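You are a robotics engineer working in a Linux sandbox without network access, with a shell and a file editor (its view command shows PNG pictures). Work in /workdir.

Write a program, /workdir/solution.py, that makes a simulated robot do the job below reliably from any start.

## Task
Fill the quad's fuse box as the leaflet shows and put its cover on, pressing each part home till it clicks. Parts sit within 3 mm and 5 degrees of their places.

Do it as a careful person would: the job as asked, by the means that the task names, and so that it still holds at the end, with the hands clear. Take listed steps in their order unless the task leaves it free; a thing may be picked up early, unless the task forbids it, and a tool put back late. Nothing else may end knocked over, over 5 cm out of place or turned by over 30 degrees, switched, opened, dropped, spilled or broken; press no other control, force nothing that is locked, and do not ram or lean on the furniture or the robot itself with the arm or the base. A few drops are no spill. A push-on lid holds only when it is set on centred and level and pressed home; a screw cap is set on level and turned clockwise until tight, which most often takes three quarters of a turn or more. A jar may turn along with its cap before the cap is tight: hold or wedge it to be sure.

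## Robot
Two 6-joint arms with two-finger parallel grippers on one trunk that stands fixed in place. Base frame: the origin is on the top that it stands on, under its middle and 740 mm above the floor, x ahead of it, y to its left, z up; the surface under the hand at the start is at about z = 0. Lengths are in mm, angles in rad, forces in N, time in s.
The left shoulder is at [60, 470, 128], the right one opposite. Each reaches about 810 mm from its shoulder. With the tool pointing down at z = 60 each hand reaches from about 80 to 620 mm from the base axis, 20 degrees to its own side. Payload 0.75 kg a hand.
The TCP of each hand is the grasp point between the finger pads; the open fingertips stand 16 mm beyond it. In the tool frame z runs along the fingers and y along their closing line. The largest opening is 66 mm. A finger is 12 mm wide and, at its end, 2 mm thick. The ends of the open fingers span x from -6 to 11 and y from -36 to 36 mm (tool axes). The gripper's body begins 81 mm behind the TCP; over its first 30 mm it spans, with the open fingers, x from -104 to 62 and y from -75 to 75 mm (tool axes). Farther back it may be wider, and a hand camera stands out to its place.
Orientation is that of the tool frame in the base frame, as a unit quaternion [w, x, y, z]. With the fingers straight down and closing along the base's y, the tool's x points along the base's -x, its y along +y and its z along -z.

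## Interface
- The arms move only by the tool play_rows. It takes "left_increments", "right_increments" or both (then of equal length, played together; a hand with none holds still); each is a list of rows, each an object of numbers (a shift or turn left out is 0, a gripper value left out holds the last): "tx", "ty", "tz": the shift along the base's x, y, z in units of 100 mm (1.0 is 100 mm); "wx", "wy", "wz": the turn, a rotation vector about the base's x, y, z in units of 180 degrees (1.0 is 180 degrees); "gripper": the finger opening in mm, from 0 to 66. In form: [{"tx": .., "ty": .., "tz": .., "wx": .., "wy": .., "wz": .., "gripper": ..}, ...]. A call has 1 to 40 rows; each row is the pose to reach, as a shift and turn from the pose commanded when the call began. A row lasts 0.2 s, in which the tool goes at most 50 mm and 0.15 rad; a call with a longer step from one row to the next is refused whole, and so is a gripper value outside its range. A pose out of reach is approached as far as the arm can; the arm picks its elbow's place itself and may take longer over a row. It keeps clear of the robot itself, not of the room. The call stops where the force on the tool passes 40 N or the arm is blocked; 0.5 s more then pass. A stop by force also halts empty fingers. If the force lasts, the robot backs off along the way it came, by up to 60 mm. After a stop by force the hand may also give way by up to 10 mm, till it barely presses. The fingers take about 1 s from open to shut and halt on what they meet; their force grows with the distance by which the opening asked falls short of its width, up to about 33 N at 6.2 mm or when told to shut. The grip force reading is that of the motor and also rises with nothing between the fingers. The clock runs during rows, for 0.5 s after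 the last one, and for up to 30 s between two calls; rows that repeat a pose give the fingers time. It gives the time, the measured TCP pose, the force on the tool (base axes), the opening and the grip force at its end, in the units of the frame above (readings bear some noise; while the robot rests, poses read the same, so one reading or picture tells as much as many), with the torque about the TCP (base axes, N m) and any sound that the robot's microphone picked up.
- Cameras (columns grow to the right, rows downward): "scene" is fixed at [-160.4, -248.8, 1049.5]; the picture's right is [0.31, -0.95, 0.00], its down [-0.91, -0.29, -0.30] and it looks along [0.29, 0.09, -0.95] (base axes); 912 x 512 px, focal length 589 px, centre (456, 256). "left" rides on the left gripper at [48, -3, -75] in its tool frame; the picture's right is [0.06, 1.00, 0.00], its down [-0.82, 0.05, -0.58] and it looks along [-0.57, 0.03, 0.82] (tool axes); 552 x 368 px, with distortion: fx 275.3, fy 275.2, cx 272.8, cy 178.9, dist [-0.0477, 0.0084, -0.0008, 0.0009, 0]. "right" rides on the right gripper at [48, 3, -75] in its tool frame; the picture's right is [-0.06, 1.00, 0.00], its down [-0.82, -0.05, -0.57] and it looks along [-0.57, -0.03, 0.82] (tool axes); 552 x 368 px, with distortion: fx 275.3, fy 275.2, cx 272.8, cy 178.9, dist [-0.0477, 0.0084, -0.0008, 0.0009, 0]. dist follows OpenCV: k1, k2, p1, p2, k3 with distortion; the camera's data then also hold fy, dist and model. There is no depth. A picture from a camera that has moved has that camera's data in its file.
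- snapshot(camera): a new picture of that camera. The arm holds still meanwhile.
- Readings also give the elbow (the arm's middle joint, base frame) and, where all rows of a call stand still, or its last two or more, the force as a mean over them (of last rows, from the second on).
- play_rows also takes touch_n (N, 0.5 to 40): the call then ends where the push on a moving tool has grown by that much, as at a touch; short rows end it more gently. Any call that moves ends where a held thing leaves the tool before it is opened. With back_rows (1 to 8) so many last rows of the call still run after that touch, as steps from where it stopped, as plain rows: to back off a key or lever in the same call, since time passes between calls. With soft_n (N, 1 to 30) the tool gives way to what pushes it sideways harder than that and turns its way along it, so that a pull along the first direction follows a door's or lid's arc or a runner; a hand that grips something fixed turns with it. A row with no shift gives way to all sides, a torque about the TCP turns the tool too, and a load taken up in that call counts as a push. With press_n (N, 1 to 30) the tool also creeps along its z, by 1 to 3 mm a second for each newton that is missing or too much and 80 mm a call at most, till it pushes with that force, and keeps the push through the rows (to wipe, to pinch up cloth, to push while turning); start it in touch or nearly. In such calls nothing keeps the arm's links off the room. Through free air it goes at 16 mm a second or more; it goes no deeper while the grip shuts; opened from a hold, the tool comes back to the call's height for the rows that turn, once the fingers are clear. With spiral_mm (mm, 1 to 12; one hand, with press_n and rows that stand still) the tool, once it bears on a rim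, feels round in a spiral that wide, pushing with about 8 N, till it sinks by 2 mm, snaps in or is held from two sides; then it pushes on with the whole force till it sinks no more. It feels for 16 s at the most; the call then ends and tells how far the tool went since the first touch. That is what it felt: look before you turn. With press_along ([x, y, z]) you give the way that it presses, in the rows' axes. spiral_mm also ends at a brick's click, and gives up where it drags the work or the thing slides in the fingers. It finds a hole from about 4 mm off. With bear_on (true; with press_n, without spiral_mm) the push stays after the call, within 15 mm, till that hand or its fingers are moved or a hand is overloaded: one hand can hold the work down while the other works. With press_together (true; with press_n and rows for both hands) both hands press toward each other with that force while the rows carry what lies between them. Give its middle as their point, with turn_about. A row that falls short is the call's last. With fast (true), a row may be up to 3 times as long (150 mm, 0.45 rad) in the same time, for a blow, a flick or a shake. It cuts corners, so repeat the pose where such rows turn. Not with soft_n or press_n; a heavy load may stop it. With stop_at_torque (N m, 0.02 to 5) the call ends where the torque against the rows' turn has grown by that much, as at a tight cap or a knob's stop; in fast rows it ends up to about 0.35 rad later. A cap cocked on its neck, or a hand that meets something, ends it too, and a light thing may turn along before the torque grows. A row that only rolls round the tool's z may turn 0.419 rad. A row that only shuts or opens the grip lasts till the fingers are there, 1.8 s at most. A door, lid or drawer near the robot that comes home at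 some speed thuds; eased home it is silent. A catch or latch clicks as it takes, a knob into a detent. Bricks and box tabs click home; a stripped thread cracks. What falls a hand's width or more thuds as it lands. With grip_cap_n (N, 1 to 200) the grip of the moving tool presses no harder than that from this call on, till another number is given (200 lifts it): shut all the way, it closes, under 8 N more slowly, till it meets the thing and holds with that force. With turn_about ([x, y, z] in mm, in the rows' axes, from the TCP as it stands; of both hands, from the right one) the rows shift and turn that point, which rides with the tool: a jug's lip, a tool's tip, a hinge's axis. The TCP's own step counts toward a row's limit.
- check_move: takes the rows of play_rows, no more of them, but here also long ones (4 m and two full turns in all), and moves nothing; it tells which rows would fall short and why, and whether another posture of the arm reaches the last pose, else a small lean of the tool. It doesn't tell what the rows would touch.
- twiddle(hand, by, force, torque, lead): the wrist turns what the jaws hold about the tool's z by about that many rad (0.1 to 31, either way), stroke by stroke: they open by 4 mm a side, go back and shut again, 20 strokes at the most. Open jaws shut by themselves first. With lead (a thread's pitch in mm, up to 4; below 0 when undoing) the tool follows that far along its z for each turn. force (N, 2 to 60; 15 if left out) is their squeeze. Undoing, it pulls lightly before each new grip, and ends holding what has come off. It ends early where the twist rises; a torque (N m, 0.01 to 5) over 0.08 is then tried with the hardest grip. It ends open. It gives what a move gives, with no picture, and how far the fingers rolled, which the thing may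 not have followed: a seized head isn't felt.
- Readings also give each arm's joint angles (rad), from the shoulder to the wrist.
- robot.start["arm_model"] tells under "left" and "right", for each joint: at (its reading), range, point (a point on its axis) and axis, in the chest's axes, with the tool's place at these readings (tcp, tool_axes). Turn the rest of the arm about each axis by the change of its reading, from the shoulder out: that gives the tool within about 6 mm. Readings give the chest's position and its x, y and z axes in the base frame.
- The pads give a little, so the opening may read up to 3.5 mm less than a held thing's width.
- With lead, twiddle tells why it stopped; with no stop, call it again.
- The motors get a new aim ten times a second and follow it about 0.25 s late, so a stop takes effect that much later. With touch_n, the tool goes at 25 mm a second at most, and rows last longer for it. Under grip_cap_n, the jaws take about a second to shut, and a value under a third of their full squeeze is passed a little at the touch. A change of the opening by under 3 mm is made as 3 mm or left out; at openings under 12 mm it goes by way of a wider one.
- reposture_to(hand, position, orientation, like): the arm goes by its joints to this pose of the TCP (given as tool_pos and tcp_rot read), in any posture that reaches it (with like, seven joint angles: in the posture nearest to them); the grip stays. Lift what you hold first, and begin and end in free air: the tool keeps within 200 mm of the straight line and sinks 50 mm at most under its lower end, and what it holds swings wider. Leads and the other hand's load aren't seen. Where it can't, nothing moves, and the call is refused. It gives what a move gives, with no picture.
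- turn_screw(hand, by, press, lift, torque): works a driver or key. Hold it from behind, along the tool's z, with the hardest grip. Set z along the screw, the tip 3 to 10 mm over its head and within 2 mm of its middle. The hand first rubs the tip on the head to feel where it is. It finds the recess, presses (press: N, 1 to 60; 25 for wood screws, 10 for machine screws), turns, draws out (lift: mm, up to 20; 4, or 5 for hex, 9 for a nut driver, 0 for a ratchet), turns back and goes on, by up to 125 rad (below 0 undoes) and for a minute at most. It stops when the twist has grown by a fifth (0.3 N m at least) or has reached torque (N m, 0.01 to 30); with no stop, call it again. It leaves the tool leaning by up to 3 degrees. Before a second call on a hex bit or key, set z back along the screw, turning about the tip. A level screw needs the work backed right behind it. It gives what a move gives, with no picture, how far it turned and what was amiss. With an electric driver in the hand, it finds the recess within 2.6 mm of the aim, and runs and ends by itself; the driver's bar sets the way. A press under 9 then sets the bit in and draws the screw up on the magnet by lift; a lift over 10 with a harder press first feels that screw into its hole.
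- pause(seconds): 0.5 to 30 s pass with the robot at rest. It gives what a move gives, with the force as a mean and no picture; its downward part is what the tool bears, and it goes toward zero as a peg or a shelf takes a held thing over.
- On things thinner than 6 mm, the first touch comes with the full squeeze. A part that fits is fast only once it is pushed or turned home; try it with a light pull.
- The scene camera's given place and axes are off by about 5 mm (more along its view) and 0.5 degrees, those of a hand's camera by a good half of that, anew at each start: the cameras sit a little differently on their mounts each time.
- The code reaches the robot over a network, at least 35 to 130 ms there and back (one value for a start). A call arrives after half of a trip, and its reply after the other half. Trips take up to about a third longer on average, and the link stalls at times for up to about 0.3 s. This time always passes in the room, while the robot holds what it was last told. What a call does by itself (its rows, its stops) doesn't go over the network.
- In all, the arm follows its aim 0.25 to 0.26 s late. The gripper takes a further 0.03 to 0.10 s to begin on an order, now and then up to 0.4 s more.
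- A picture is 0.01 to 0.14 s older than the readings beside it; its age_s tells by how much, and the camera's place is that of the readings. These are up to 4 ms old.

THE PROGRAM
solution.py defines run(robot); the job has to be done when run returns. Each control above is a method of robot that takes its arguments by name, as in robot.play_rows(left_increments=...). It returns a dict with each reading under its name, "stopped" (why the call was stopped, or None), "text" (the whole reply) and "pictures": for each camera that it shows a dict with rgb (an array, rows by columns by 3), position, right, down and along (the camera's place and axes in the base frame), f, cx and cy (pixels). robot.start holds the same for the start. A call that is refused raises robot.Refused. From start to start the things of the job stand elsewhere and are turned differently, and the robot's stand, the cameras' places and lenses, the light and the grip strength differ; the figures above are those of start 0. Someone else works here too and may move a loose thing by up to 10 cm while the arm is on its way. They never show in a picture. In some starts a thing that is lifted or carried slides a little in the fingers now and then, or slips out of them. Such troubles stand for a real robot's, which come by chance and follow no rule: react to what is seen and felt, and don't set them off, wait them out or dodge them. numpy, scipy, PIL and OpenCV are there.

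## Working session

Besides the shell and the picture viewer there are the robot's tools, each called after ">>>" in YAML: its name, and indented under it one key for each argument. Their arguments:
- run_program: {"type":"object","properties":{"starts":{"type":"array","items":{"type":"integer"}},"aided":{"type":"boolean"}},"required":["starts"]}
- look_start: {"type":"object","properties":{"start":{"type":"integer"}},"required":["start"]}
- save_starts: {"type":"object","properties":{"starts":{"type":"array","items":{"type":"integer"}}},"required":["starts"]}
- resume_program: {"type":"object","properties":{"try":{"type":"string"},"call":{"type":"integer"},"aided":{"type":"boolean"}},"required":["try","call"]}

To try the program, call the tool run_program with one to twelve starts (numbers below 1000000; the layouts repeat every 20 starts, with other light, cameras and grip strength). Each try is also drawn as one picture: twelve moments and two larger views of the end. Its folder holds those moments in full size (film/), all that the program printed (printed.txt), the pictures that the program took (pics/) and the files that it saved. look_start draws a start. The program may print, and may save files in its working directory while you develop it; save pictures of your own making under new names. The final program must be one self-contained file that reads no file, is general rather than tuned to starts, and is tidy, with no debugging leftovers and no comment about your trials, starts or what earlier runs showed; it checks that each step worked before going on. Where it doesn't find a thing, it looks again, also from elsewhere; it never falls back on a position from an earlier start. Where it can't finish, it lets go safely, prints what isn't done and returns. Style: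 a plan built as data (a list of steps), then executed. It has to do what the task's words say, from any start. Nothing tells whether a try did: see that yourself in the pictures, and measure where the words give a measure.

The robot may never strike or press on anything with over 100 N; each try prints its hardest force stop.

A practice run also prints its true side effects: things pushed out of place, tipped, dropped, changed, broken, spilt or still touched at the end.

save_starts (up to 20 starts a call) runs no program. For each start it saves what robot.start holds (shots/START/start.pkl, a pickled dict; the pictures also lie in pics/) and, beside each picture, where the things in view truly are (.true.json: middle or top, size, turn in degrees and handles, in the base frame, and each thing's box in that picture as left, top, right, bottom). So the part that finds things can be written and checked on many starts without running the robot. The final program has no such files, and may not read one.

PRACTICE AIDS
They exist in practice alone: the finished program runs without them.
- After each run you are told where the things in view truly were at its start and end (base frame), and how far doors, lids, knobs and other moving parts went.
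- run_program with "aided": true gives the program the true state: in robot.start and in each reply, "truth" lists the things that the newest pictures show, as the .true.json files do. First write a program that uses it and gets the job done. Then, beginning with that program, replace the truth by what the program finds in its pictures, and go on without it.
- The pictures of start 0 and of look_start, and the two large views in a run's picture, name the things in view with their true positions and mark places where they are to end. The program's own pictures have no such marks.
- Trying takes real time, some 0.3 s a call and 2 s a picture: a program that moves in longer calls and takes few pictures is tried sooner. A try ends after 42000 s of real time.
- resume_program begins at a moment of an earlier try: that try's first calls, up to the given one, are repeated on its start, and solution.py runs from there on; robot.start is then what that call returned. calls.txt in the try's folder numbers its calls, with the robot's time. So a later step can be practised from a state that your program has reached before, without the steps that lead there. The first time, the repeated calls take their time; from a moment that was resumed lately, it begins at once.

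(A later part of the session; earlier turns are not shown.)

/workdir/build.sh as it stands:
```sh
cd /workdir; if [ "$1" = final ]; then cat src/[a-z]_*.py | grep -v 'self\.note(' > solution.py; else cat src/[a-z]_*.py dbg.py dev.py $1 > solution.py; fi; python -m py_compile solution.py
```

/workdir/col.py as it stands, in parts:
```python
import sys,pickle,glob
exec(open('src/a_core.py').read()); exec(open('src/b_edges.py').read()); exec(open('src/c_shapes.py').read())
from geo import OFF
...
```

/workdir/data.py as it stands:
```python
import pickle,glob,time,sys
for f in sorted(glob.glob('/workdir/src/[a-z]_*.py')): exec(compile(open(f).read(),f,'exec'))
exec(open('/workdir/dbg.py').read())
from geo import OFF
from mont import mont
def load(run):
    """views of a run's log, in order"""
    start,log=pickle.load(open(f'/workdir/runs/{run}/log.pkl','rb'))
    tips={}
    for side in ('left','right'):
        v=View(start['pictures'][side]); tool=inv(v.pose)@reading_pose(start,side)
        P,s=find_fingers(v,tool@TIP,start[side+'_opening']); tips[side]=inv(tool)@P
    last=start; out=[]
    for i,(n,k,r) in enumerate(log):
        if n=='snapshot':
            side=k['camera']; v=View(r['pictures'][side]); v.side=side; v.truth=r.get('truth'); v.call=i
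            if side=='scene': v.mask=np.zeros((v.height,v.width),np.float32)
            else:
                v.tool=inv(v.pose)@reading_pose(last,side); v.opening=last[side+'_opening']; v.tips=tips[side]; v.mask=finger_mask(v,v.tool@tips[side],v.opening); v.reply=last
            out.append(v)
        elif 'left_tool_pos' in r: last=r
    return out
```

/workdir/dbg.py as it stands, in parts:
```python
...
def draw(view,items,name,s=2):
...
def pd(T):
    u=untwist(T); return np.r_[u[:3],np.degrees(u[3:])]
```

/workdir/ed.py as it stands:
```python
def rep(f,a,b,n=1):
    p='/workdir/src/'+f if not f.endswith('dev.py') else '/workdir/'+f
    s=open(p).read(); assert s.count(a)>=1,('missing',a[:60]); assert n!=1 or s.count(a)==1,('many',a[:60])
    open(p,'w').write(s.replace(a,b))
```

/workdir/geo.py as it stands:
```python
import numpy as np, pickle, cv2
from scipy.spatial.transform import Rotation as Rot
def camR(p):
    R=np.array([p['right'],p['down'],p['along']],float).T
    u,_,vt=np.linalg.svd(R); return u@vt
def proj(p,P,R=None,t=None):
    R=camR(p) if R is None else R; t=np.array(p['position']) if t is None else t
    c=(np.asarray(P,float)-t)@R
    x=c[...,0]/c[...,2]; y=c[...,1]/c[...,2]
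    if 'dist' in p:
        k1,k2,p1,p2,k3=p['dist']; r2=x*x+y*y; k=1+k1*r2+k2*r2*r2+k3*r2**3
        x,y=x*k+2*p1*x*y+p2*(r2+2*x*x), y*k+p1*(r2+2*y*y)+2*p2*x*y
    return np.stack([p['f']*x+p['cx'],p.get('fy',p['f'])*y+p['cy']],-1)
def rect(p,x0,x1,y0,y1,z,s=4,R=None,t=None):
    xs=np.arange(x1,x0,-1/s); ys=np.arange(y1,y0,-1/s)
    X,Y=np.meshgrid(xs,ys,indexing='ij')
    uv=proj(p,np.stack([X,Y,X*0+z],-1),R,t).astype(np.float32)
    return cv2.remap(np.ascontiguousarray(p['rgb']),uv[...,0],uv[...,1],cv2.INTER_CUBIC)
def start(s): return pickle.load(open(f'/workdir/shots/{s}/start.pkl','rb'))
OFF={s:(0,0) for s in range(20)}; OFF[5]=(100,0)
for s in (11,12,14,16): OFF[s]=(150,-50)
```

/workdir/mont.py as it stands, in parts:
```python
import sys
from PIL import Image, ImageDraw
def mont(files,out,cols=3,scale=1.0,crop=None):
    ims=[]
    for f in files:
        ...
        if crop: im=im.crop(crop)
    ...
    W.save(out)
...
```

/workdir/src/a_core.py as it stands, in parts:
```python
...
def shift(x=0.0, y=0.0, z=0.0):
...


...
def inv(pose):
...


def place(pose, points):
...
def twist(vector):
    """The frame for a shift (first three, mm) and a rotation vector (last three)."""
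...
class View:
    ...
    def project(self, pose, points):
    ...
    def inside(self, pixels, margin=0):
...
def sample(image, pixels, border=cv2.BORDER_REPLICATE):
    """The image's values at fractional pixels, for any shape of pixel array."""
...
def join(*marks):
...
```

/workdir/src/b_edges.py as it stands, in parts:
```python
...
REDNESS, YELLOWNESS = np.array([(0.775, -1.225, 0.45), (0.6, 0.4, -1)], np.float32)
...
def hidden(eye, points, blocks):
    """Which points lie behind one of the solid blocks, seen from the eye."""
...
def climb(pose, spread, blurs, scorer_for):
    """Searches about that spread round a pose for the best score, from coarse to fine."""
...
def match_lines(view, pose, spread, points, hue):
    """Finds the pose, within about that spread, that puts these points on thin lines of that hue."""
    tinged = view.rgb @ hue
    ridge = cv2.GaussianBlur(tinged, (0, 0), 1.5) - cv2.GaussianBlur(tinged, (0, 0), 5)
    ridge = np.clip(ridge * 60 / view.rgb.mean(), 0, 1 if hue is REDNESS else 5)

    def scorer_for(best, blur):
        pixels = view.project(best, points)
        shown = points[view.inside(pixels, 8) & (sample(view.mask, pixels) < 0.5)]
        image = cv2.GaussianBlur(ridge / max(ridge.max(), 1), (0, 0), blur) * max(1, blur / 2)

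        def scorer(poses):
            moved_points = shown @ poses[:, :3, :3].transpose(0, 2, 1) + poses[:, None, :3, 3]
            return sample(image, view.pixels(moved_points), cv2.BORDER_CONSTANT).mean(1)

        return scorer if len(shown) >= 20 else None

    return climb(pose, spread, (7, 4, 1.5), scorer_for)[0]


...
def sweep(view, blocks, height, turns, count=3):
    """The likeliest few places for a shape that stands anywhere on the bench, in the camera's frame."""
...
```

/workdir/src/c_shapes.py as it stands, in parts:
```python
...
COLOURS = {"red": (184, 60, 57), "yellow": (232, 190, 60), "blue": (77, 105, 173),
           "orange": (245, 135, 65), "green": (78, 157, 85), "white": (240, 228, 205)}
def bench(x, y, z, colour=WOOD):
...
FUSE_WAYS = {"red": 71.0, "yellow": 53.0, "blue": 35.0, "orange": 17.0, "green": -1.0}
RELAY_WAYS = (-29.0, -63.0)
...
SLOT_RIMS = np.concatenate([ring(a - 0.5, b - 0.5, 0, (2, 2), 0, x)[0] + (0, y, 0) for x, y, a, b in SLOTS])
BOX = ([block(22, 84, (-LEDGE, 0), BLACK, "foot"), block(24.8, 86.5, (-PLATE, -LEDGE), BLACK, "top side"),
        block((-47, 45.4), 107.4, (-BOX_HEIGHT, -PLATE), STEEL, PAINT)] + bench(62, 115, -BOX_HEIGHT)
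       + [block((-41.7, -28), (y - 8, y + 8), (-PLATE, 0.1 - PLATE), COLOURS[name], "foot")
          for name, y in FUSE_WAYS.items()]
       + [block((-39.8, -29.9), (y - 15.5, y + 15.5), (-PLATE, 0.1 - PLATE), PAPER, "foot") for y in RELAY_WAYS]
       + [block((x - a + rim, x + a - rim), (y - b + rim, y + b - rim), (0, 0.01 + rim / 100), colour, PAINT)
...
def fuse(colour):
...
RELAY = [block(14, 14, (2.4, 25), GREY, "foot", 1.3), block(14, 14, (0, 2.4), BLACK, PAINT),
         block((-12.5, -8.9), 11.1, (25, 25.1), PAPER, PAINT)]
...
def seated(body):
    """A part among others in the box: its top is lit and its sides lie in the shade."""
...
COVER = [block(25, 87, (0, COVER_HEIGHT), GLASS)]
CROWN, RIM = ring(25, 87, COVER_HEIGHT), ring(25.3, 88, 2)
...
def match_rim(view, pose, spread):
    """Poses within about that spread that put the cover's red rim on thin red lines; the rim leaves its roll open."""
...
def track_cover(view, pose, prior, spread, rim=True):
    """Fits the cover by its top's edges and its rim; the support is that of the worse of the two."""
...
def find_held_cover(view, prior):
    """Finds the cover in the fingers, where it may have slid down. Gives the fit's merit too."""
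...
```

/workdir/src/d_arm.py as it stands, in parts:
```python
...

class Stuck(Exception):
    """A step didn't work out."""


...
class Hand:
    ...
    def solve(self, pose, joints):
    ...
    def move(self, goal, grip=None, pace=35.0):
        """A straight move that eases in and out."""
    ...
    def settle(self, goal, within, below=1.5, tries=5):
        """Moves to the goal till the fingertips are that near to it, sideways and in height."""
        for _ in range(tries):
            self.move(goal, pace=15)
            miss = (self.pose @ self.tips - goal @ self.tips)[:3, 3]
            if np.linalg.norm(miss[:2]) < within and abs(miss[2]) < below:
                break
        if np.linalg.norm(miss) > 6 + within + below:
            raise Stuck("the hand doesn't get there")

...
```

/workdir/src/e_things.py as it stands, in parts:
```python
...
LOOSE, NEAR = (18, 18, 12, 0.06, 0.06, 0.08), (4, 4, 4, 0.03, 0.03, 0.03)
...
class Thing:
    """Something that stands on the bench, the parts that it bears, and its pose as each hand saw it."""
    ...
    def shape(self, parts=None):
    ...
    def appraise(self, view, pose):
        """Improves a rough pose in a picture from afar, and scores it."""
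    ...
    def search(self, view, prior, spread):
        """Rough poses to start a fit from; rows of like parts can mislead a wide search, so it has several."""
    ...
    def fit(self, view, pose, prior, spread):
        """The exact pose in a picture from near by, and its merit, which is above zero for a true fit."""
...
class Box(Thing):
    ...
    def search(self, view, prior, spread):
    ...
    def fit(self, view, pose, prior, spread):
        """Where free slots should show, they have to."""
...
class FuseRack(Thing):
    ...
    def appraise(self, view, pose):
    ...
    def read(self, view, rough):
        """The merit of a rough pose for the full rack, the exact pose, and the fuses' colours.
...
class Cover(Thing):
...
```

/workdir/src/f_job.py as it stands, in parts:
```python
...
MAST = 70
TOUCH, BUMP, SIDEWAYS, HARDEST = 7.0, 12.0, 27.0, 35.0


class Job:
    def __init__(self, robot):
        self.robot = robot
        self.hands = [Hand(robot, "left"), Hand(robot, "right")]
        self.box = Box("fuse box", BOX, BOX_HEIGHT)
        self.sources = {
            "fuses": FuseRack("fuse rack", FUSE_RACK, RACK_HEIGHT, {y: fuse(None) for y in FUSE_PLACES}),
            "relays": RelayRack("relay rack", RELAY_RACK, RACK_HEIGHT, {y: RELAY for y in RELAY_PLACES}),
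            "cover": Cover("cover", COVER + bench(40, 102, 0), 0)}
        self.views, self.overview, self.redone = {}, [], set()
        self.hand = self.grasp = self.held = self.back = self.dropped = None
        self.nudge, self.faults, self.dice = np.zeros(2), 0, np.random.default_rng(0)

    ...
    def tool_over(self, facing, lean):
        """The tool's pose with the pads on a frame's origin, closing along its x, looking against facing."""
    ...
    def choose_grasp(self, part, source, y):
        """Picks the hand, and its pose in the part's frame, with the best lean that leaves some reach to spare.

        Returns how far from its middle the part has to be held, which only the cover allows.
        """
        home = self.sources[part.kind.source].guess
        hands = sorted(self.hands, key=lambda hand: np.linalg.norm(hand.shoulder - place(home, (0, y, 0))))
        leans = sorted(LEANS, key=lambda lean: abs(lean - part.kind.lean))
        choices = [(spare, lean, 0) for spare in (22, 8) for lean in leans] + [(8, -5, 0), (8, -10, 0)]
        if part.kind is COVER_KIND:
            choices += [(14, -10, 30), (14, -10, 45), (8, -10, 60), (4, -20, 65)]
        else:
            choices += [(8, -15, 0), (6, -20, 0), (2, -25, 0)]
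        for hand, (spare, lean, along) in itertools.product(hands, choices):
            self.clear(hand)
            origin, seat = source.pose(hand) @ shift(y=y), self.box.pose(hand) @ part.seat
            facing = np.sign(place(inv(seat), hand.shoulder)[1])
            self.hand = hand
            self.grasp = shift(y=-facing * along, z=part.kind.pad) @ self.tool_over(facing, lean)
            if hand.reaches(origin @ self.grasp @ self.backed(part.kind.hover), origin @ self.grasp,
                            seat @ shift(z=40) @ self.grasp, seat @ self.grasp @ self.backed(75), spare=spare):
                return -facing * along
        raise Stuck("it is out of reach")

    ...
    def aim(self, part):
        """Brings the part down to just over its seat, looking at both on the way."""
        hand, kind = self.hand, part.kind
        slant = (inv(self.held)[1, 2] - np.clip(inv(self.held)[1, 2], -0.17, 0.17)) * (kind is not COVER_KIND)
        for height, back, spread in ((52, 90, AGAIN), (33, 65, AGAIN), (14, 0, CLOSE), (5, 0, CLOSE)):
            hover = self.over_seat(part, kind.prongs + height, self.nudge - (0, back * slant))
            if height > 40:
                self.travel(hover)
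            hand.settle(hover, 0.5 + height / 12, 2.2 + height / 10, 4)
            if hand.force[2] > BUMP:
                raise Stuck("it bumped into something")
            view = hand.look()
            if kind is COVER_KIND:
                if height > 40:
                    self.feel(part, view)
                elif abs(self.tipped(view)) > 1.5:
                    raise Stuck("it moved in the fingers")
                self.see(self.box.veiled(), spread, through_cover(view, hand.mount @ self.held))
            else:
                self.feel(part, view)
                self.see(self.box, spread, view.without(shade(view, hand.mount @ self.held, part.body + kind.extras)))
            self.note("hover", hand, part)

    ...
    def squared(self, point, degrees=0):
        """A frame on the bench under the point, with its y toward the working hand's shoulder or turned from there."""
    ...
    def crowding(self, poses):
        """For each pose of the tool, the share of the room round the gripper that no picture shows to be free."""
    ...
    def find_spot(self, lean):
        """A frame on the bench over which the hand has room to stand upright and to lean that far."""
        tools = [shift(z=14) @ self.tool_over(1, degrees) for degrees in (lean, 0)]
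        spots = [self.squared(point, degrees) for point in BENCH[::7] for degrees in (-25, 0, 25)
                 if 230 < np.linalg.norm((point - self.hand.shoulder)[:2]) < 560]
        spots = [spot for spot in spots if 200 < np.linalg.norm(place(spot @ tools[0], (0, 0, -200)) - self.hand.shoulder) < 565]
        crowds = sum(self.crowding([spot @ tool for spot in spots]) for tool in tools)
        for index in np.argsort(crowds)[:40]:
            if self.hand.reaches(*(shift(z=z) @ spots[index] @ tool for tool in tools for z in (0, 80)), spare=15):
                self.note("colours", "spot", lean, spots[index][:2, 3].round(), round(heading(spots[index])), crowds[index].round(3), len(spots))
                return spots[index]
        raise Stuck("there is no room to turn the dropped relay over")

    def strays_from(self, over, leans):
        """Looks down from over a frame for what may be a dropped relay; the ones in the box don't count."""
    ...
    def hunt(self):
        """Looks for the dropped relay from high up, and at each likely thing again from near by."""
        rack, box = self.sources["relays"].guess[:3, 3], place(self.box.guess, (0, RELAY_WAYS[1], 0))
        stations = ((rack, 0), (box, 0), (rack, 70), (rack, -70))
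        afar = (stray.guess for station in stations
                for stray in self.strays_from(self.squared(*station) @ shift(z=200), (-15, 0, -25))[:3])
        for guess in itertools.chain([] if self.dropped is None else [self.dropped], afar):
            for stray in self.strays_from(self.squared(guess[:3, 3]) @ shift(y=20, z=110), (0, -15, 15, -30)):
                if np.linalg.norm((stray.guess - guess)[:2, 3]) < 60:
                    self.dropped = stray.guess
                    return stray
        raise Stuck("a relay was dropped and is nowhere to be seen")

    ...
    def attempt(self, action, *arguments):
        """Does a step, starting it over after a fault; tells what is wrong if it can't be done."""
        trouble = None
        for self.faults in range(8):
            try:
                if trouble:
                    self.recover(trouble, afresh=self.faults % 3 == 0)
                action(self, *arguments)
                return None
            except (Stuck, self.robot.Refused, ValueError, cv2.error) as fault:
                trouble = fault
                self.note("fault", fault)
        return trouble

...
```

View /workdir/v/a.png

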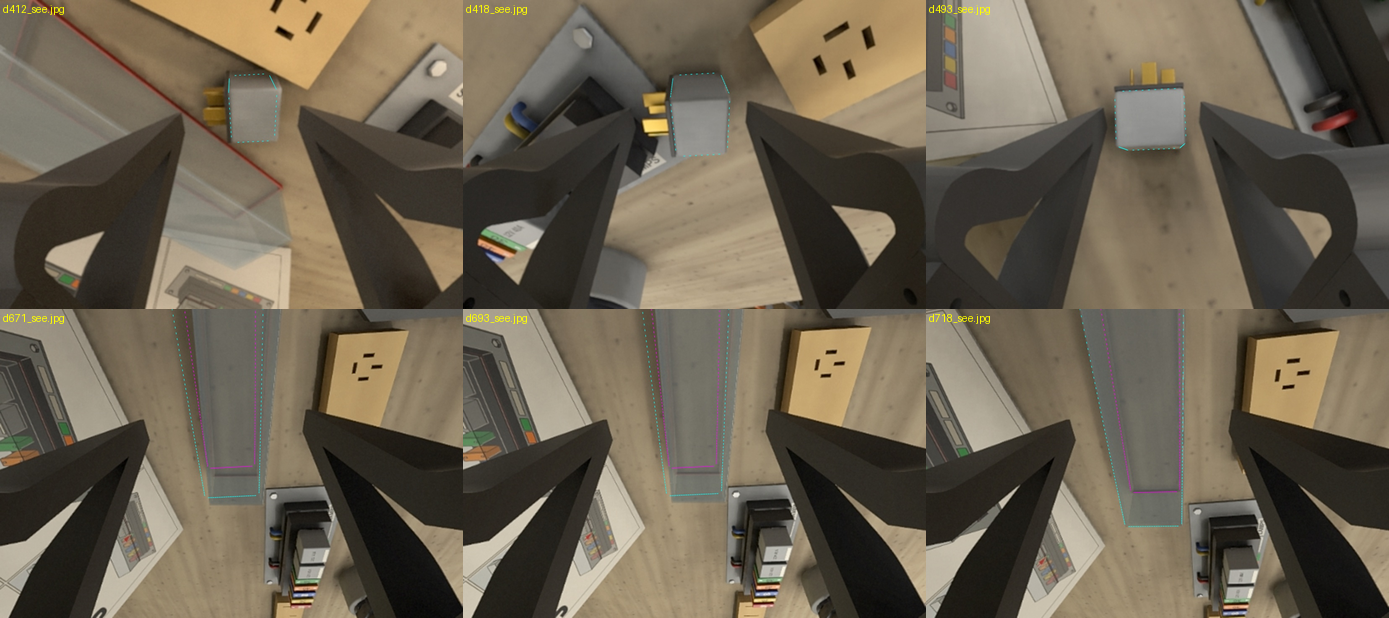

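```bash
cd /workdir && cat > s12.py <<'EOF'
exec(open('data.py').read())
r='031_start1003'; vs={v.call+1:v for v in load(r)}; N=pickle.load(open('runs/'+r+'/notes.pkl','rb')); ims=[]
S=[n for n in N if n[1]=='see' and n[2]=='cover']
true=[n for n in S if n[5]>0.9][0][3]
cov=Cover("cover", COVER + bench(40, 102, 0), 0)
for n in S[:5]:
    v=vs[n[0]]; prior=inv(v.pose)@n[4]; T=inv(v.pose)@true
    print(n[0],'prior err',pd(inv(T)@prior))
    roughs=Thing.search(cov,v,prior,LOOSE)
    for ro in roughs:
        st=match_rim(v,ro,(4,8,6,.07,.02,.03))
        f=[track_cover(v,s,prior,LOOSE) for s in st]; b=max(f,key=lambda x:x[1])
        print('  rough',pd(inv(T)@ro).round(1),'rim',pd(inv(T)@st[0]).round(1),'fit',pd(inv(T)@b[0]).round(1),round(b[1],2))
    p,s=track_cover(v,T,prior,LOOSE); print('  from true',pd(inv(T)@p),s)
    ims.append(draw(v,[(p,CROWN),(p,RIM)],None)[0:560,380:740]); 
ims.append(draw(v,[],None)[0:560,380:740])
mont(ims[:2]+ims[-1:],'v/a.png',3)
EOF
python s12.py
```

```text
671 prior err [  8.23 -11.76  -0.35   0.2   -1.36   3.  ]
  rough [-3.2 -5.7  4.  -0.2  2.4  0.3] rim [ -5.  -20.   32.1  -5.    2.8   0.6] fit [ -4.7 -27.9  32.    1.1  -1.4   0.3] 0.58
  rough [-2.9 -8.5  5.4  1.1  2.5  0.2] rim [ -5.1 -22.9  33.3  -3.3   1.5   0.6] fit [ -4.8 -29.2  32.8   1.6  -4.2   0.4] 0.62
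  rough [-2.  -3.7  3.2 -1.6  1.2  0.3] rim [ -5.  -21.9  33.3  -4.3   1.3   0.7] fit [ -4.7 -27.6  31.7   1.2  -1.3   0.3] 0.58
  from true [-0.99 -1.26  0.83  0.82  0.19  0.32] 0.9918032786885246
682 prior err [  6.66 -10.    -0.38   0.19  -1.36   3.36]
  rough [-3.5 -3.1  3.6 -2.8  3.   0.2] rim [ -5.1 -23.5  33.2  -3.    2.7   0.5] fit [ -4.8 -27.   31.2   0.9  -1.6   0.3] 0.67
  rough [ -2.3 -10.3   6.2   1.1   1.6   0.4] rim [ -5.2 -25.   32.9  -1.8   1.7   0.4] fit [ -4.8 -26.8  31.1   0.9  -1.6   0.3] 0.66
  rough [-2.5 -2.1  2.4 -2.2  1.7  0.5] rim [ -5.1 -18.1  31.3  -5.9   0.7   0.4] fit [ -4.8 -26.7  31.1   0.8  -1.6   0.3] 0.67
  from true [-0.94 -0.78  0.38  0.37  0.17  0.27] 1.0
693 prior err [  6.5  -10.88  -0.39   0.2   -1.36   2.91]
  rough [-4.  -4.   4.6 -1.8  3.3  0.2] rim [ -5.2 -21.1  33.2  -4.    2.5   0.4] fit [ -4.9 -27.   32.2   1.   -1.5   0.3] 0.62
  rough [-2.6 -6.3  4.  -0.   1.4  0.2] rim [ -5.3 -22.8  33.1  -3.    0.8   0.4] fit [ -5.  -26.8  32.    1.   -1.4   0.3] 0.63
  rough [-2.4 -1.1  2.2 -1.8  1.2  0.3] rim [ -5.3 -18.7  32.7  -5.6   1.2   1.1] fit [ -4.9 -26.9  32.1   1.1  -1.4   0.3] 0.64
  from true [-1.22 -0.62  0.58  0.57  0.16  0.28] 0.9917355371900827
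704 prior err [ 5.37 -9.5  -0.41  0.19 -1.36  3.37]
  rough [-3.1 -3.9  3.3 -0.7  2.1  0.5] rim [ -5.3 -19.9  32.3  -5.2   1.4   0.4] fit [ -4.9 -26.7  31.3   0.8  -1.5   0.2] 0.68
  rough [-2.1 -8.4  5.2  1.1  1.1  0.3] rim [ -5.3 -23.5  32.4  -2.6   1.6   0.4] fit [ -4.9 -26.7  31.3   0.8  -1.5   0.2] 0.68
  rough [-11.7  20.7 -20.7  -0.6   7.7   0.8] rim [-16.5  19.3 -23.7  -0.1   7.3   1.4] fit [-14.3  18.  -21.9  -0.5   1.7   0.5] 0.57
  from true [-1.03 -1.3   0.41  0.71  0.11  0.26] 0.9834710743801653
715 prior err [ 4.83 -9.08 -0.42  0.2  -1.36  3.23]
  rough [-3.6 -8.   5.4 -0.1  2.8 -0.1] rim [ -5.3 -22.6  31.7  -2.2   2.9   0.3] fit [ -5.1 -26.   31.2   0.7  -1.8   0.2] 0.73
  rough [-1.8 -8.   4.8 -0.1  0.5  0.2] rim [ -5.5 -22.6  32.1  -2.7   0.6   0.4] fit [ -5.1 -26.1  31.1   0.7  -1.8   0.2] 0.72
  rough [-2.4 -5.8  3.6 -0.4  1.   0.4] rim [ -5.5 -20.9  31.9  -3.7   1.1   0.2] fit [ -5.1 -26.1  31.1   0.8  -1.8   0.2] 0.72
  from true [-1.15 -0.73  0.55  0.52  0.21  0.21] 0.9918032786885246
```

View /workdir/v/a.png

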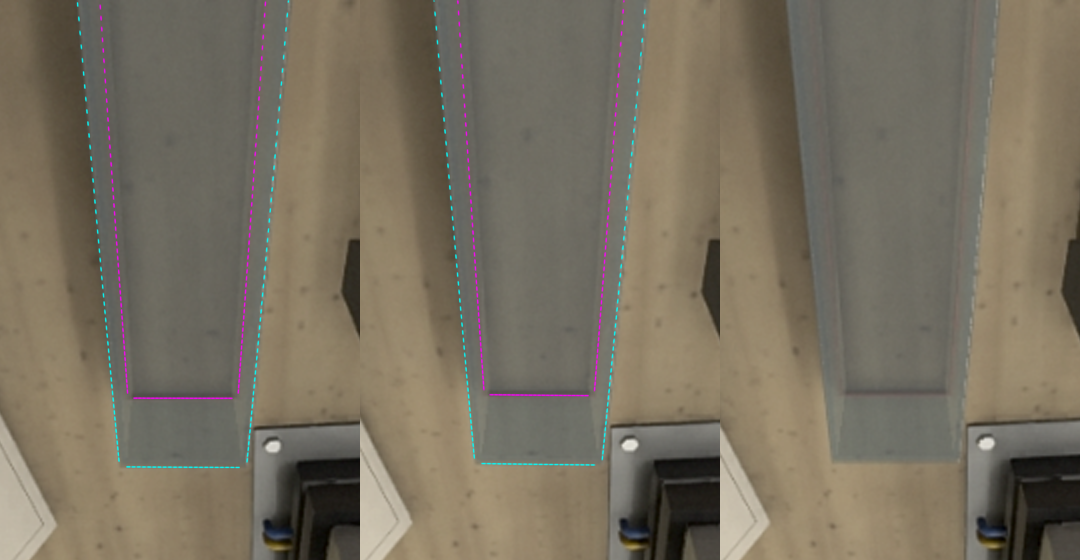

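```bash
cd /workdir && cat > s13.py <<'EOF'
exec(open('data.py').read())
runs=sorted(sum([glob.glob(f"runs/{n}_*") for n in ('023','025','028','031')],[]))[int(sys.argv[1])::2]
old=match_lines
def tophat(view, pose, spread, points, hue):
    tinged = cv2.GaussianBlur(view.rgb @ hue, (0, 0), 1.5)
    ridge = cv2.morphologyEx(tinged, cv2.MORPH_TOPHAT, cv2.getStructuringElement(cv2.MORPH_ELLIPSE, (13, 13)))
    ridge = np.clip((ridge-np.median(ridge)) * 60 / view.rgb.mean(), 0, 1.5 if hue is REDNESS else 5)
    def scorer_for(best, blur):
        pixels = view.project(best, points)
        shown = points[view.inside(pixels, 8) & (sample(view.mask, pixels) < 0.5)]
        image = cv2.GaussianBlur(ridge / max(ridge.max(), 1), (0, 0), blur) * max(1, blur / 2)
        def scorer(poses):
            moved_points = shown @ poses[:, :3, :3].transpose(0, 2, 1) + poses[:, None, :3, 3]
            return sample(image, view.pixels(moved_points), cv2.BORDER_CONSTANT).mean(1)
        return scorer if len(shown) >= 20 else None
    return climb(pose, spread, (7, 4, 1.5), scorer_for)[0]
cov=Cover("cover", COVER + bench(40, 102, 0), 0)
for r in runs:
    try: N=pickle.load(open(r+'/notes.pkl','rb')); vs={v.call+1:v for v in load(r[5:])}
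    except Exception: continue
    S=[n for n in N if n[1]=='see' and n[2]=='cover']
    t=open(r+'/notes.txt').read()
    for n in S:
        if f'\n{n[0]} see cover m {n[5]:.2f} w 18' not in t: continue
        v=vs[n[0]]; prior=inv(v.pose)@n[4]
        roughs=Thing.search(cov,v,prior,LOOSE); res=[]
        for mode in 'otc':
            match_lines=tophat if mode=='t' else old
            if mode=='c': st=[track_cover(v,ro@shift(y=y),prior,LOOSE,False)[0] for ro in roughs for y in (0,-8,8)]
            else: st=[p for ro in roughs for p in match_rim(v,ro,(4,8,6,.07,.02,.03))]
            res.append(max((track_cover(v,s,prior,LOOSE) for s in st),key=lambda x:x[1]))
        best=max(res,key=lambda x:x[1])[0]
        print(r[6:8],r[-4:],n[0],' '.join(f'{m:.2f}/{np.linalg.norm((inv(best)@p)[:3,3]):.0f}' for p,m in res),flush=True)
EOF
(python s13.py 0 > /tmp/o0 &  python s13.py 1 > /tmp/o1; wait); cat /tmp/o0 /tmp/o1 | sort | paste - -
```

```text
23 1002 437 0.97/0 0.95/0 0.75/5	23 1003 441 0.72/38 0.96/0 0.96/0
23 1005 494 0.96/0 0.96/0 0.94/0	23 1006 438 0.78/0 0.78/1 0.61/39
23 1007 426 0.99/0 0.99/0 0.99/0	23 1008 420 0.96/0 0.96/0 0.96/0
23 1009 431 1.00/0 1.00/0 0.99/0	23 1012 431 0.98/0 0.98/0 0.98/0
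25 1001 461 0.95/0 0.95/1 0.93/0	25 1004 430 0.97/0 0.97/0 0.65/11
25 1005 475 0.93/3 0.94/0 0.88/1	25 1011 445 0.76/37 0.92/0 0.92/0
25 1011 450 0.81/0 0.81/3 0.53/16	25 1014 467 0.73/38 1.00/0 1.00/0
25 1014 471 0.70/41 0.98/0 0.98/0	25 1014 471 0.70/41 0.98/0 0.98/0
25 1014 484 0.72/39 0.99/0 0.99/0	25 1015 455 0.99/0 0.99/0 0.99/0
25 1016 438 0.86/0 0.86/0 0.86/0	25 1017 436 0.99/0 0.99/0 0.99/0
28 1020 421 1.00/0 1.00/0 0.99/0	28 1021 412 0.99/0 0.97/0 0.98/0
28 1022 415 1.00/0 0.99/0 1.00/0	28 1023 481 0.93/2 0.94/0 0.93/2
28 1024 422 0.97/0 0.97/0 0.97/0	28 1026 438 0.71/0 0.70/0 0.59/33
28 1027 452 0.99/0 0.99/0 0.98/0	28 1028 402 0.99/0 0.99/0 0.99/0
28 1029 460 0.99/0 0.99/0 0.99/0	28 1030 429 0.95/0 0.95/0 0.94/2
28 1031 456 0.98/0 0.98/0 0.98/0	31 1000 585 0.85/0 0.85/0 0.85/0
31 1002 592 0.95/0 0.95/0 0.60/27	31 1003 671 0.62/43 0.99/0 0.99/0
31 1003 682 0.67/40 1.00/0 1.00/0	31 1003 693 0.64/41 0.99/0 0.98/0
31 1003 704 0.68/40 0.98/0 0.98/0	31 1003 715 0.73/40 0.99/0 0.98/0
31 1003 718 0.93/0 0.92/2 0.91/0	31 1007 758 0.98/0 0.98/0 0.98/0
31 1009 533 1.00/0 1.00/0 1.00/0	31 1014 607 0.72/46 1.00/0 1.00/0
31 1017 638 1.00/0 1.00/0 1.00/0	
```

```bash
cd /workdir && cat > s14.py <<'EOF'
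src=open('s13.py').read().split('cov=Cover')[0]; exec(src)
import re
cov=Cover("cover", COVER + bench(40, 102, 0), 0)
for r in runs:
    try: N=pickle.load(open(r+'/notes.pkl','rb')); vs={v.call+1:v for v in load(r[5:])}
    except Exception: continue
    t=open(r+'/notes.txt').read()
    for n in N:
        if n[1]=='feel' and n[2]=='cover':
            _,_,name,pose,held,share,grasp,mount,mask=n; v=copy.copy(vs[n[0]]); v.mask=np.unpackbits(mask)[:v.mask.size].reshape(v.mask.shape).astype(np.float32)
            match_lines=tophat; p,m=find_held_cover(v,mount@held)
            d=pd(inv(mount@pose)@p)
            if abs(m-share)>0.03 or np.abs(d).max()>0.8: print('held',r[6:8],r[-4:],n[0],round(share,2),round(m,2),d.round(1),flush=True)
    for m in list(re.finditer(r'(\d+) survey cover None',t))[:1]:
        v=vs.get(int(m.group(1)))
        if v is None or v.side!='scene': continue
        out=[]; poses=sweep(v,cov.shape(),0,cov.turns)
        for match_lines in (old,tophat):
            out.append(' '.join(f'{s:.2f}@{(v.pose@p)[0,3]:.0f},{(v.pose@p)[1,3]:.0f}' for p,s in (cov.appraise(v,p) for p in poses) if s>.5))
        print('survey',r[6:8],r[-4:],' | '.join(out),flush=True)
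EOF
(python s14.py 0 > /tmp/o0 &  python s14.py 1 > /tmp/o1; wait); cat /tmp/o0 /tmp/o1 | sort | cut -c1-150
```

```text
survey 23 1002  | 
survey 23 1003 0.86@207,-328 | 0.86@206,-327
survey 23 1005 0.88@279,-339 0.88@277,-341 | 0.88@278,-340 0.88@277,-342
survey 23 1006 0.92@206,-269 | 0.92@206,-269
survey 23 1007 0.87@211,-279 0.87@211,-279 0.51@177,144 | 0.87@211,-279 0.87@211,-279
survey 23 1008 0.84@246,-306 0.84@246,-306 | 0.84@246,-306 0.84@246,-306
survey 23 1009 0.90@238,-345 0.90@238,-345 | 0.90@238,-345 0.90@238,-345
survey 23 1012 0.89@337,-452 0.88@344,-461 | 0.90@340,-456 0.88@343,-461
survey 25 1001 0.91@212,-378 | 0.91@213,-379
survey 25 1004  | 
survey 25 1005 0.89@278,-340 0.90@277,-341 | 0.89@278,-340 0.89@277,-341
survey 25 1011  | 
survey 25 1014  | 
survey 25 1015  | 
survey 25 1016 0.86@328,-399 | 0.86@328,-399
survey 25 1017 0.87@214,-317 0.87@214,-317 | 0.87@214,-317 0.87@214,-317
survey 25 1018 0.85@191,-384 0.85@192,-385 0.85@189,-381 | 0.85@191,-383 0.86@192,-385 0.85@189,-381
survey 28 1020 0.84@196,-314 0.84@196,-314 | 0.84@196,-314 0.84@196,-314
survey 28 1021 0.84@216,-382 0.84@216,-382 | 0.84@216,-382 0.84@216,-382
survey 28 1022 0.83@219,-315 | 0.82@219,-315
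survey 28 1023  | 
survey 28 1024  | 
survey 28 1026 0.86@206,-275 0.88@208,-276 | 0.86@206,-275 0.88@208,-276
survey 28 1027 0.89@216,-281 0.89@217,-281 | 0.89@217,-281 0.89@217,-281
survey 28 1028 0.90@246,-312 0.90@246,-312 | 0.90@245,-312 0.90@246,-312
survey 28 1029  | 
survey 28 1030  | 
survey 28 1031 0.88@333,-392 0.88@333,-393 | 0.88@333,-392 0.88@333,-393
survey 31 1000 0.85@219,-312 0.85@219,-312 | 0.85@219,-312 0.85@219,-312
survey 31 1002  | 
survey 31 1003 0.81@209,-328 | 0.80@204,-324
survey 31 1007 0.91@214,-280 0.92@214,-280 | 0.91@214,-280 0.92@214,-280
survey 31 1009 0.92@238,-345 0.92@238,-345 | 0.91@238,-345 0.91@238,-345
survey 31 1014  | 
survey 31 1017 0.87@214,-317 0.87@214,-317 | 0.87@214,-317 0.87@214,-317
```

```bash
cd /workdir && cat > /tmp/e.py <<'EOF'
from ed import rep
rep('b_edges.py','''    tinged = view.rgb @ hue
    ridge = cv2.GaussianBlur(tinged, (0, 0), 1.5) - cv2.GaussianBlur(tinged, (0, 0), 5)
    ridge = np.clip(ridge * 60 / view.rgb.mean(), 0, 1 if hue is REDNESS else 5)
''','''    tinged = cv2.GaussianBlur(view.rgb @ hue, (0, 0), 1.5)
    ridge = cv2.morphologyEx(tinged, cv2.MORPH_TOPHAT, cv2.getStructuringElement(cv2.MORPH_ELLIPSE, (13, 13)))
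    ridge = np.clip((ridge - np.median(ridge)) * 60 / view.rgb.mean(), 0, 1.5 if hue is REDNESS else 5)
''')
EOF
cat > s15.py <<'EOF'
exec(open('data.py').read())
new=match_lines
ns={}; exec(open('src_bak029/a_core.py').read()+open('src_bak029/b_edges.py').read(),ns)
def old(view,pose,spread,points,hue): return ns['match_lines'](view,pose,spread,points,ns['YELLOWNESS'])
runs=sorted(sum([glob.glob(f"runs/{n}_*") for n in ('025','028','031')],[]))[int(sys.argv[1])::2]
rng=np.random.default_rng(1); cnt=np.zeros(3,int)
for r in runs:
    try: N=pickle.load(open(r+'/notes.pkl','rb')); vs={v.call+1:v for v in load(r[5:])}
    except Exception: continue
    S=[n for n in N if n[1]=='see' and n[2]=='fuse box' and n[8] is None and n[5]>0 and not n[7]]
    for n in S[:7]:
        v=vs[n[0]]; T=inv(v.pose)@n[3]
        parts={y:seated(RELAY if y in RELAY_WAYS else fuse(COLOURS[[k for k,w in FUSE_WAYS.items() if w==y][0]])) for y in n[6]}
        box=Box('b',BOX,33,parts); prior=T@twist(rng.normal(size=6)*NEAR)
        free = SLOT_RIMS[~hidden(inv(prior)[:3, 3], SLOT_RIMS + (0, 0, 0.1), box.shape())]
        e=[]
        for f in (old,new):
            p=f(v,prior,NEAR,free,YELLOWNESS); p,m=box.fit(v,p,prior,NEAR)
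            e.append(np.abs(v.project(p,SLOT_RIMS[::9])-v.project(T,SLOT_RIMS[::9])).max()<2)
        cnt+=[1,*e]
print(cnt)
EOF
PYTHONPATH=. python /tmp/e.py; (python s15.py 0 > /tmp/o0 &  python s15.py 1 > /tmp/o1; wait); cat /tmp/o0 /tmp/o1
```

```text
[118  98 105]
[119  97 109]
```

```bash
cd /workdir && cat > s16.py <<'EOF'
import pickle,glob,numpy as np
runs=sorted(sum([glob.glob(f"runs/{n}_*") for n in ('025','028','031')],[]))
A=[]
for r in runs:
    try: N=pickle.load(open(r+'/notes.pkl','rb')); start,log=pickle.load(open(r+'/log.pkl','rb'))
    except Exception: continue
    for n in N:
        if n[1]=='play' and not n[6] and n[4][2,3]<200:
            name,k,rep=log[n[0]-1]; s=n[2]
            if name!='play_rows': continue
            f=rep.get(s+'_mean force',rep[s+'_force']); A.append((f[2],r[5:],n[0],len(k[s+'_increments']),round(n[4][2,3])))
A.sort(reverse=True); print(len(A)); print([(round(a[0],1),a[1][:3]+a[1][-4:],*a[2:]) for a in A[:40]])
EOF
python s16.py
```

```text
6868
[(26.3, '0311007', 442, 3, 31), (24.1, '0311007', 422, 2, 31), (21.0, '0311007', 421, 2, 31), (20.3, '0311007', 420, 2, 31), (16.1, '0311007', 419, 3, 31), (12.6, '0311007', 462, 3, 29), (9.2, '0281030', 242, 1, 40), (9.2, '0311007', 463, 1, 28), (8.7, '0281027', 459, 1, 38), (8.2, '0281022', 23, 1, 39), (8.1, '0311000', 303, 1, 39), (8.1, '0251018', 75, 1, 42), (7.9, '0311004', 207, 3, 72), (7.8, '0311000', 592, 1, 37), (7.7, '0251018', 199, 3, 71), (7.6, '0281029', 138, 1, 42), (7.5, '0281022', 422, 1, 41), (7.5, '0311003', 734, 1, 39), (7.4, '0311003', 88, 1, 41), (7.4, '0281027', 333, 1, 42), (7.4, '0281020', 240, 1, 42), (7.3, '0281023', 85, 1, 41), (7.2, '0311002', 75, 1, 39), (7.2, '0251018', 23, 1, 40), (7.1, '0281020', 370, 1, 38), (7.1, '0251016', 391, 1, 41), (7.1,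 '0251017', 443, 1, 39), (7.0, '0251004', 437, 1, 40), (6.9, '0311002', 244, 1, 40), (6.9, '0311000', 430, 4, 35), (6.8, '0251004', 372, 1, 46), (6.8, '0311007', 22, 1, 42), (6.8, '0311017', 87, 1, 40), (6.7, '0281029', 467, 1, 40), (6.7, '0281025', 77, 1, 40), (6.7, '0311009', 238, 1, 40), (6.5, '0251004', 130, 1, 42), (6.5, '0311003', 149, 1, 42), (6.5, '0311007', 423, 2, 31), (6.5, '0311007', 137, 1, 42)]
```

```bash
cd /workdir && cat > /tmp/e.py <<'EOF'
from ed import rep
rep('f_job.py','''TOUCH, BUMP, SIDEWAYS, HARDEST = 7.0, 12.0, 27.0, 35.0
''','')
rep('d_arm.py','''class Stuck(Exception):''','''# Forces in N: a touch, more than the joints' friction can feign, and the most to put on a part.
TOUCH, BUMP, SIDEWAYS, HARDEST = 7.0, 12.0, 27.0, 35.0


class Stuck(Exception):''')
rep('d_arm.py','''            self.move(goal, pace=15)
            miss =''','''            self.move(goal, pace=15)
            if self.force[2] > BUMP:
                raise Stuck("the hand bumped into something")
            miss =''')
rep('f_job.py','''            if hand.force[2] > BUMP:
                raise Stuck("it bumped into something")
''','')
rep('f_job.py','''        Returns how far from its middle the part has to be held, which only the cover allows.
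''','''        Leans that have just failed come last. Returns how far from its middle the part has to be
        held, which only the cover allows.
''')
rep('f_job.py','''        for hand, (spare, lean, along) in itertools.product(hands, choices):
''','''        choices.sort(key=lambda choice: choice[1] in self.leans[-2:] or choice[2] > 0)
        for hand, (spare, lean, along) in itertools.product(hands, choices):
''')
rep('f_job.py','''                return -facing * along
''','''                self.leans += [lean] * (not along)
                return -facing * along
''')
rep('f_job.py','''        trouble = None
        for self.faults''','''        trouble, self.leans = None, []
        for self.faults''')
rep('f_job.py','self.views, self.overview, self.redone = {}, [], set()','self.views, self.overview, self.leans, self.redone = {}, [], [], set()')
rep('f_job.py','''        crowds = sum(self.crowding([spot @ tool for spot in spots]) for tool in tools)
        for index in np.argsort(crowds)[:40]:
''','''        crowds = sum(self.crowding([spot @ tool for spot in spots]) for tool in tools)
        tools.append(shift(z=14) @ self.tool_over(1, lean + (4 + 2 * self.faults) * np.sign(lean) * (lean < 0)))
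        for index in np.argsort(crowds)[:60]:
''')
rep('f_job.py','''        stations = ((rack, 0), (box, 0), (rack, 70), (rack, -70))
        afar = (stray.guess for station in stations
                for stray in self.strays_from(self.squared(*station) @ shift(z=200), (-15, 0, -25))[:3])
''','''        middle = (rack + box) / 2
        stations = ((rack, 0, 0), (box, 0, 0), (middle, 0, 0), (middle, 0, 95), (rack, 0, 95), (rack, 70, 0), (rack, -70, 0))
        overs = (self.squared(point, degrees) @ shift(y=back, z=200) for point, degrees, back in stations)
        afar = (stray.guess for over in overs for stray in self.strays_from(over, (-15, 0, -25))[:3])
''')
EOF
PYTHONPATH=. python /tmp/e.py; grep -h "joint . at its end\|meet the robot\|stretched" runs/03[01]_*/notes.txt | sed 's/^[0-9]* SHORT.*(row [0-9]*: //; s/; short.*//' | sort | uniq -c; grep -h " spot " runs/03[01]_*/notes.txt | cut -d' ' -f3- | sed 's/ [0-9]*$//' | awk '{$NF=""; print}' | sort | uniq -c | sort -k3,3 | head -40; python - <<'EOF'
import pickle,numpy as np
start,log=pickle.load(open('/workdir/runs/031_start1005/log.pkl','rb'))
print(start['arm_model']['right']['range'])
for i in (510,511,513): print(np.round(log[i-1][2]['right_joint angles'],2), np.round(log[i-1][2]['right_tool_pos']))
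EOF
```

```text
     76 joint 5 at its end (1 is at the shoulder)
      4 the arm is stretched
      5 the arm would meet the robot's body
      1 spot -38 [ 264. -110.] 175 
      1 spot -38 [110. -33.] 148 
      1 spot -38 [154. -55.] 142 
      1 spot -38 [176. -66.] -171 
      2 spot -38 [ 330. -143.] 140 
      3 spot -38 [ 264. -110.] 150 
      3 spot -38 [242. -99.] 129 
      3 spot -38 [242. -99.] 179 
      6 spot -38 [242. -99.] 154 
     15 spot -38 [ 352. -154.] 162 
      1 spot 52 [ 154. -132.] 139 
      1 spot 52 [165. -22.] -168 
      1 spot 52 [220. 66.] -172 
      1 spot 52 [253. 11.] -177 
      1 spot 52 [264. 44.] -177 
      2 spot 52 [ 110. -110.] 147 
      3 spot 52 [374. -11.] 121 
      8 spot 52 [330. 11.] 176 
      9 spot 52 [242. 55.] -174 
      9 spot 52 [352. 0.] 123 
[[-3.05433, 3.05433], [-1.81514, 1.22173], [0.0, 0.0], [0.03491, 3.10669], [-3.05433, 3.05433], [-1.8326, 2.19911], [-3.05433, 3.05433]]
[ 0.88  0.96  0.    0.68 -0.1   2.18 -0.11] [ 363. -131.   78.]
[ 0.88  0.97  0.    0.67 -0.11  2.18 -0.12] [ 364. -132.   72.]
[ 0.88  0.98  0.    0.66 -0.11  2.19 -0.12] [ 364. -132.   70.]
```

```bash
cd /workdir && cat > /tmp/e.py <<'EOF'
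from ed import rep
rep('f_job.py','''self.tool_over(1, lean + (4 + 2 * self.faults) * np.sign(lean) * (lean < 0)))''','''self.tool_over(1, lean - 6))''')
EOF
PYTHONPATH=. python /tmp/e.py; cat > s17.py <<'EOF'
exec(open('data.py').read())
start,log=pickle.load(open('runs/031_start1005/log.pkl','rb'))
class R: pass
R.start=start; job=Job(R); h=job.hand=job.hands[1]
for rad in (240,280,320,360,400,430):
  for deg in (0,25):
    p=h.shoulder+rad*np.array([.6,.8,0]); out=[]
    for lean in (-38,-44):
        for z in (14,94):
            T=job.squared(p,deg)@shift(z=z)@job.tool_over(1,lean)
            q=h.solve(T,np.array([.9,.9,.7,0,2,0])); out.append(q[[1,2,4]].round(2))
    print(rad,deg,*out, round(np.linalg.norm(place(job.squared(p,deg)@shift(z=14)@job.tool_over(1,-38),(0,0,-200))-h.shoulder)))
EOF
python s17.py
```

```text
240 0 [0.36 2.01 1.43] [0.2  1.94 1.67] [0.44 1.95 1.52] [0.26 1.89 1.75] 373
240 25 [0.35 2.04 1.4 ] [0.17 1.97 1.64] [0.42 1.99 1.49] [0.24 1.93 1.72] 365
280 0 [0.46 1.84 1.51] [0.31 1.77 1.73] [0.53 1.77 1.61] [0.38 1.71 1.82] 413
280 25 [0.44 1.88 1.47] [0.28 1.8  1.69] [0.51 1.81 1.57] [0.35 1.75 1.78] 405
320 0 [0.56 1.65 1.59] [0.43 1.58 1.8 ] [0.63 1.58 1.7 ] [0.49 1.52 1.9 ] 453
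320 25 [0.54 1.69 1.55] [0.4  1.62 1.76] [0.61 1.62 1.65] [0.47 1.56 1.85] 444
360 0 [0.67 1.44 1.69] [0.55 1.36 1.89] [0.75 1.35 1.81] [0.62 1.29 2.  ] 493
360 25 [0.65 1.49 1.64] [0.52 1.41 1.84] [0.72 1.41 1.75] [0.59 1.35 1.94] 484
400 0 [0.8  1.19 1.81] [0.7 1.1 2. ] [0.88 1.08 1.94] [0.78 1.   2.13] 532
400 25 [0.77 1.25 1.75] [0.66 1.17 1.94] [0.85 1.16 1.87] [0.74 1.08 2.05] 523
430 0 [0.92 0.96 1.92] [0.84 0.85 2.12] [1.02 0.82 2.07] [0.94 0.7  2.27] 562
430 25 [0.88 1.04 1.85] [0.79 0.94 2.04] [0.97 0.92 1.99] [0.88 0.82 2.17] 553
```

```bash
cd /workdir && sh build.sh t_drop.py && cp -r src src_bak032
```

```text
(no output)
```

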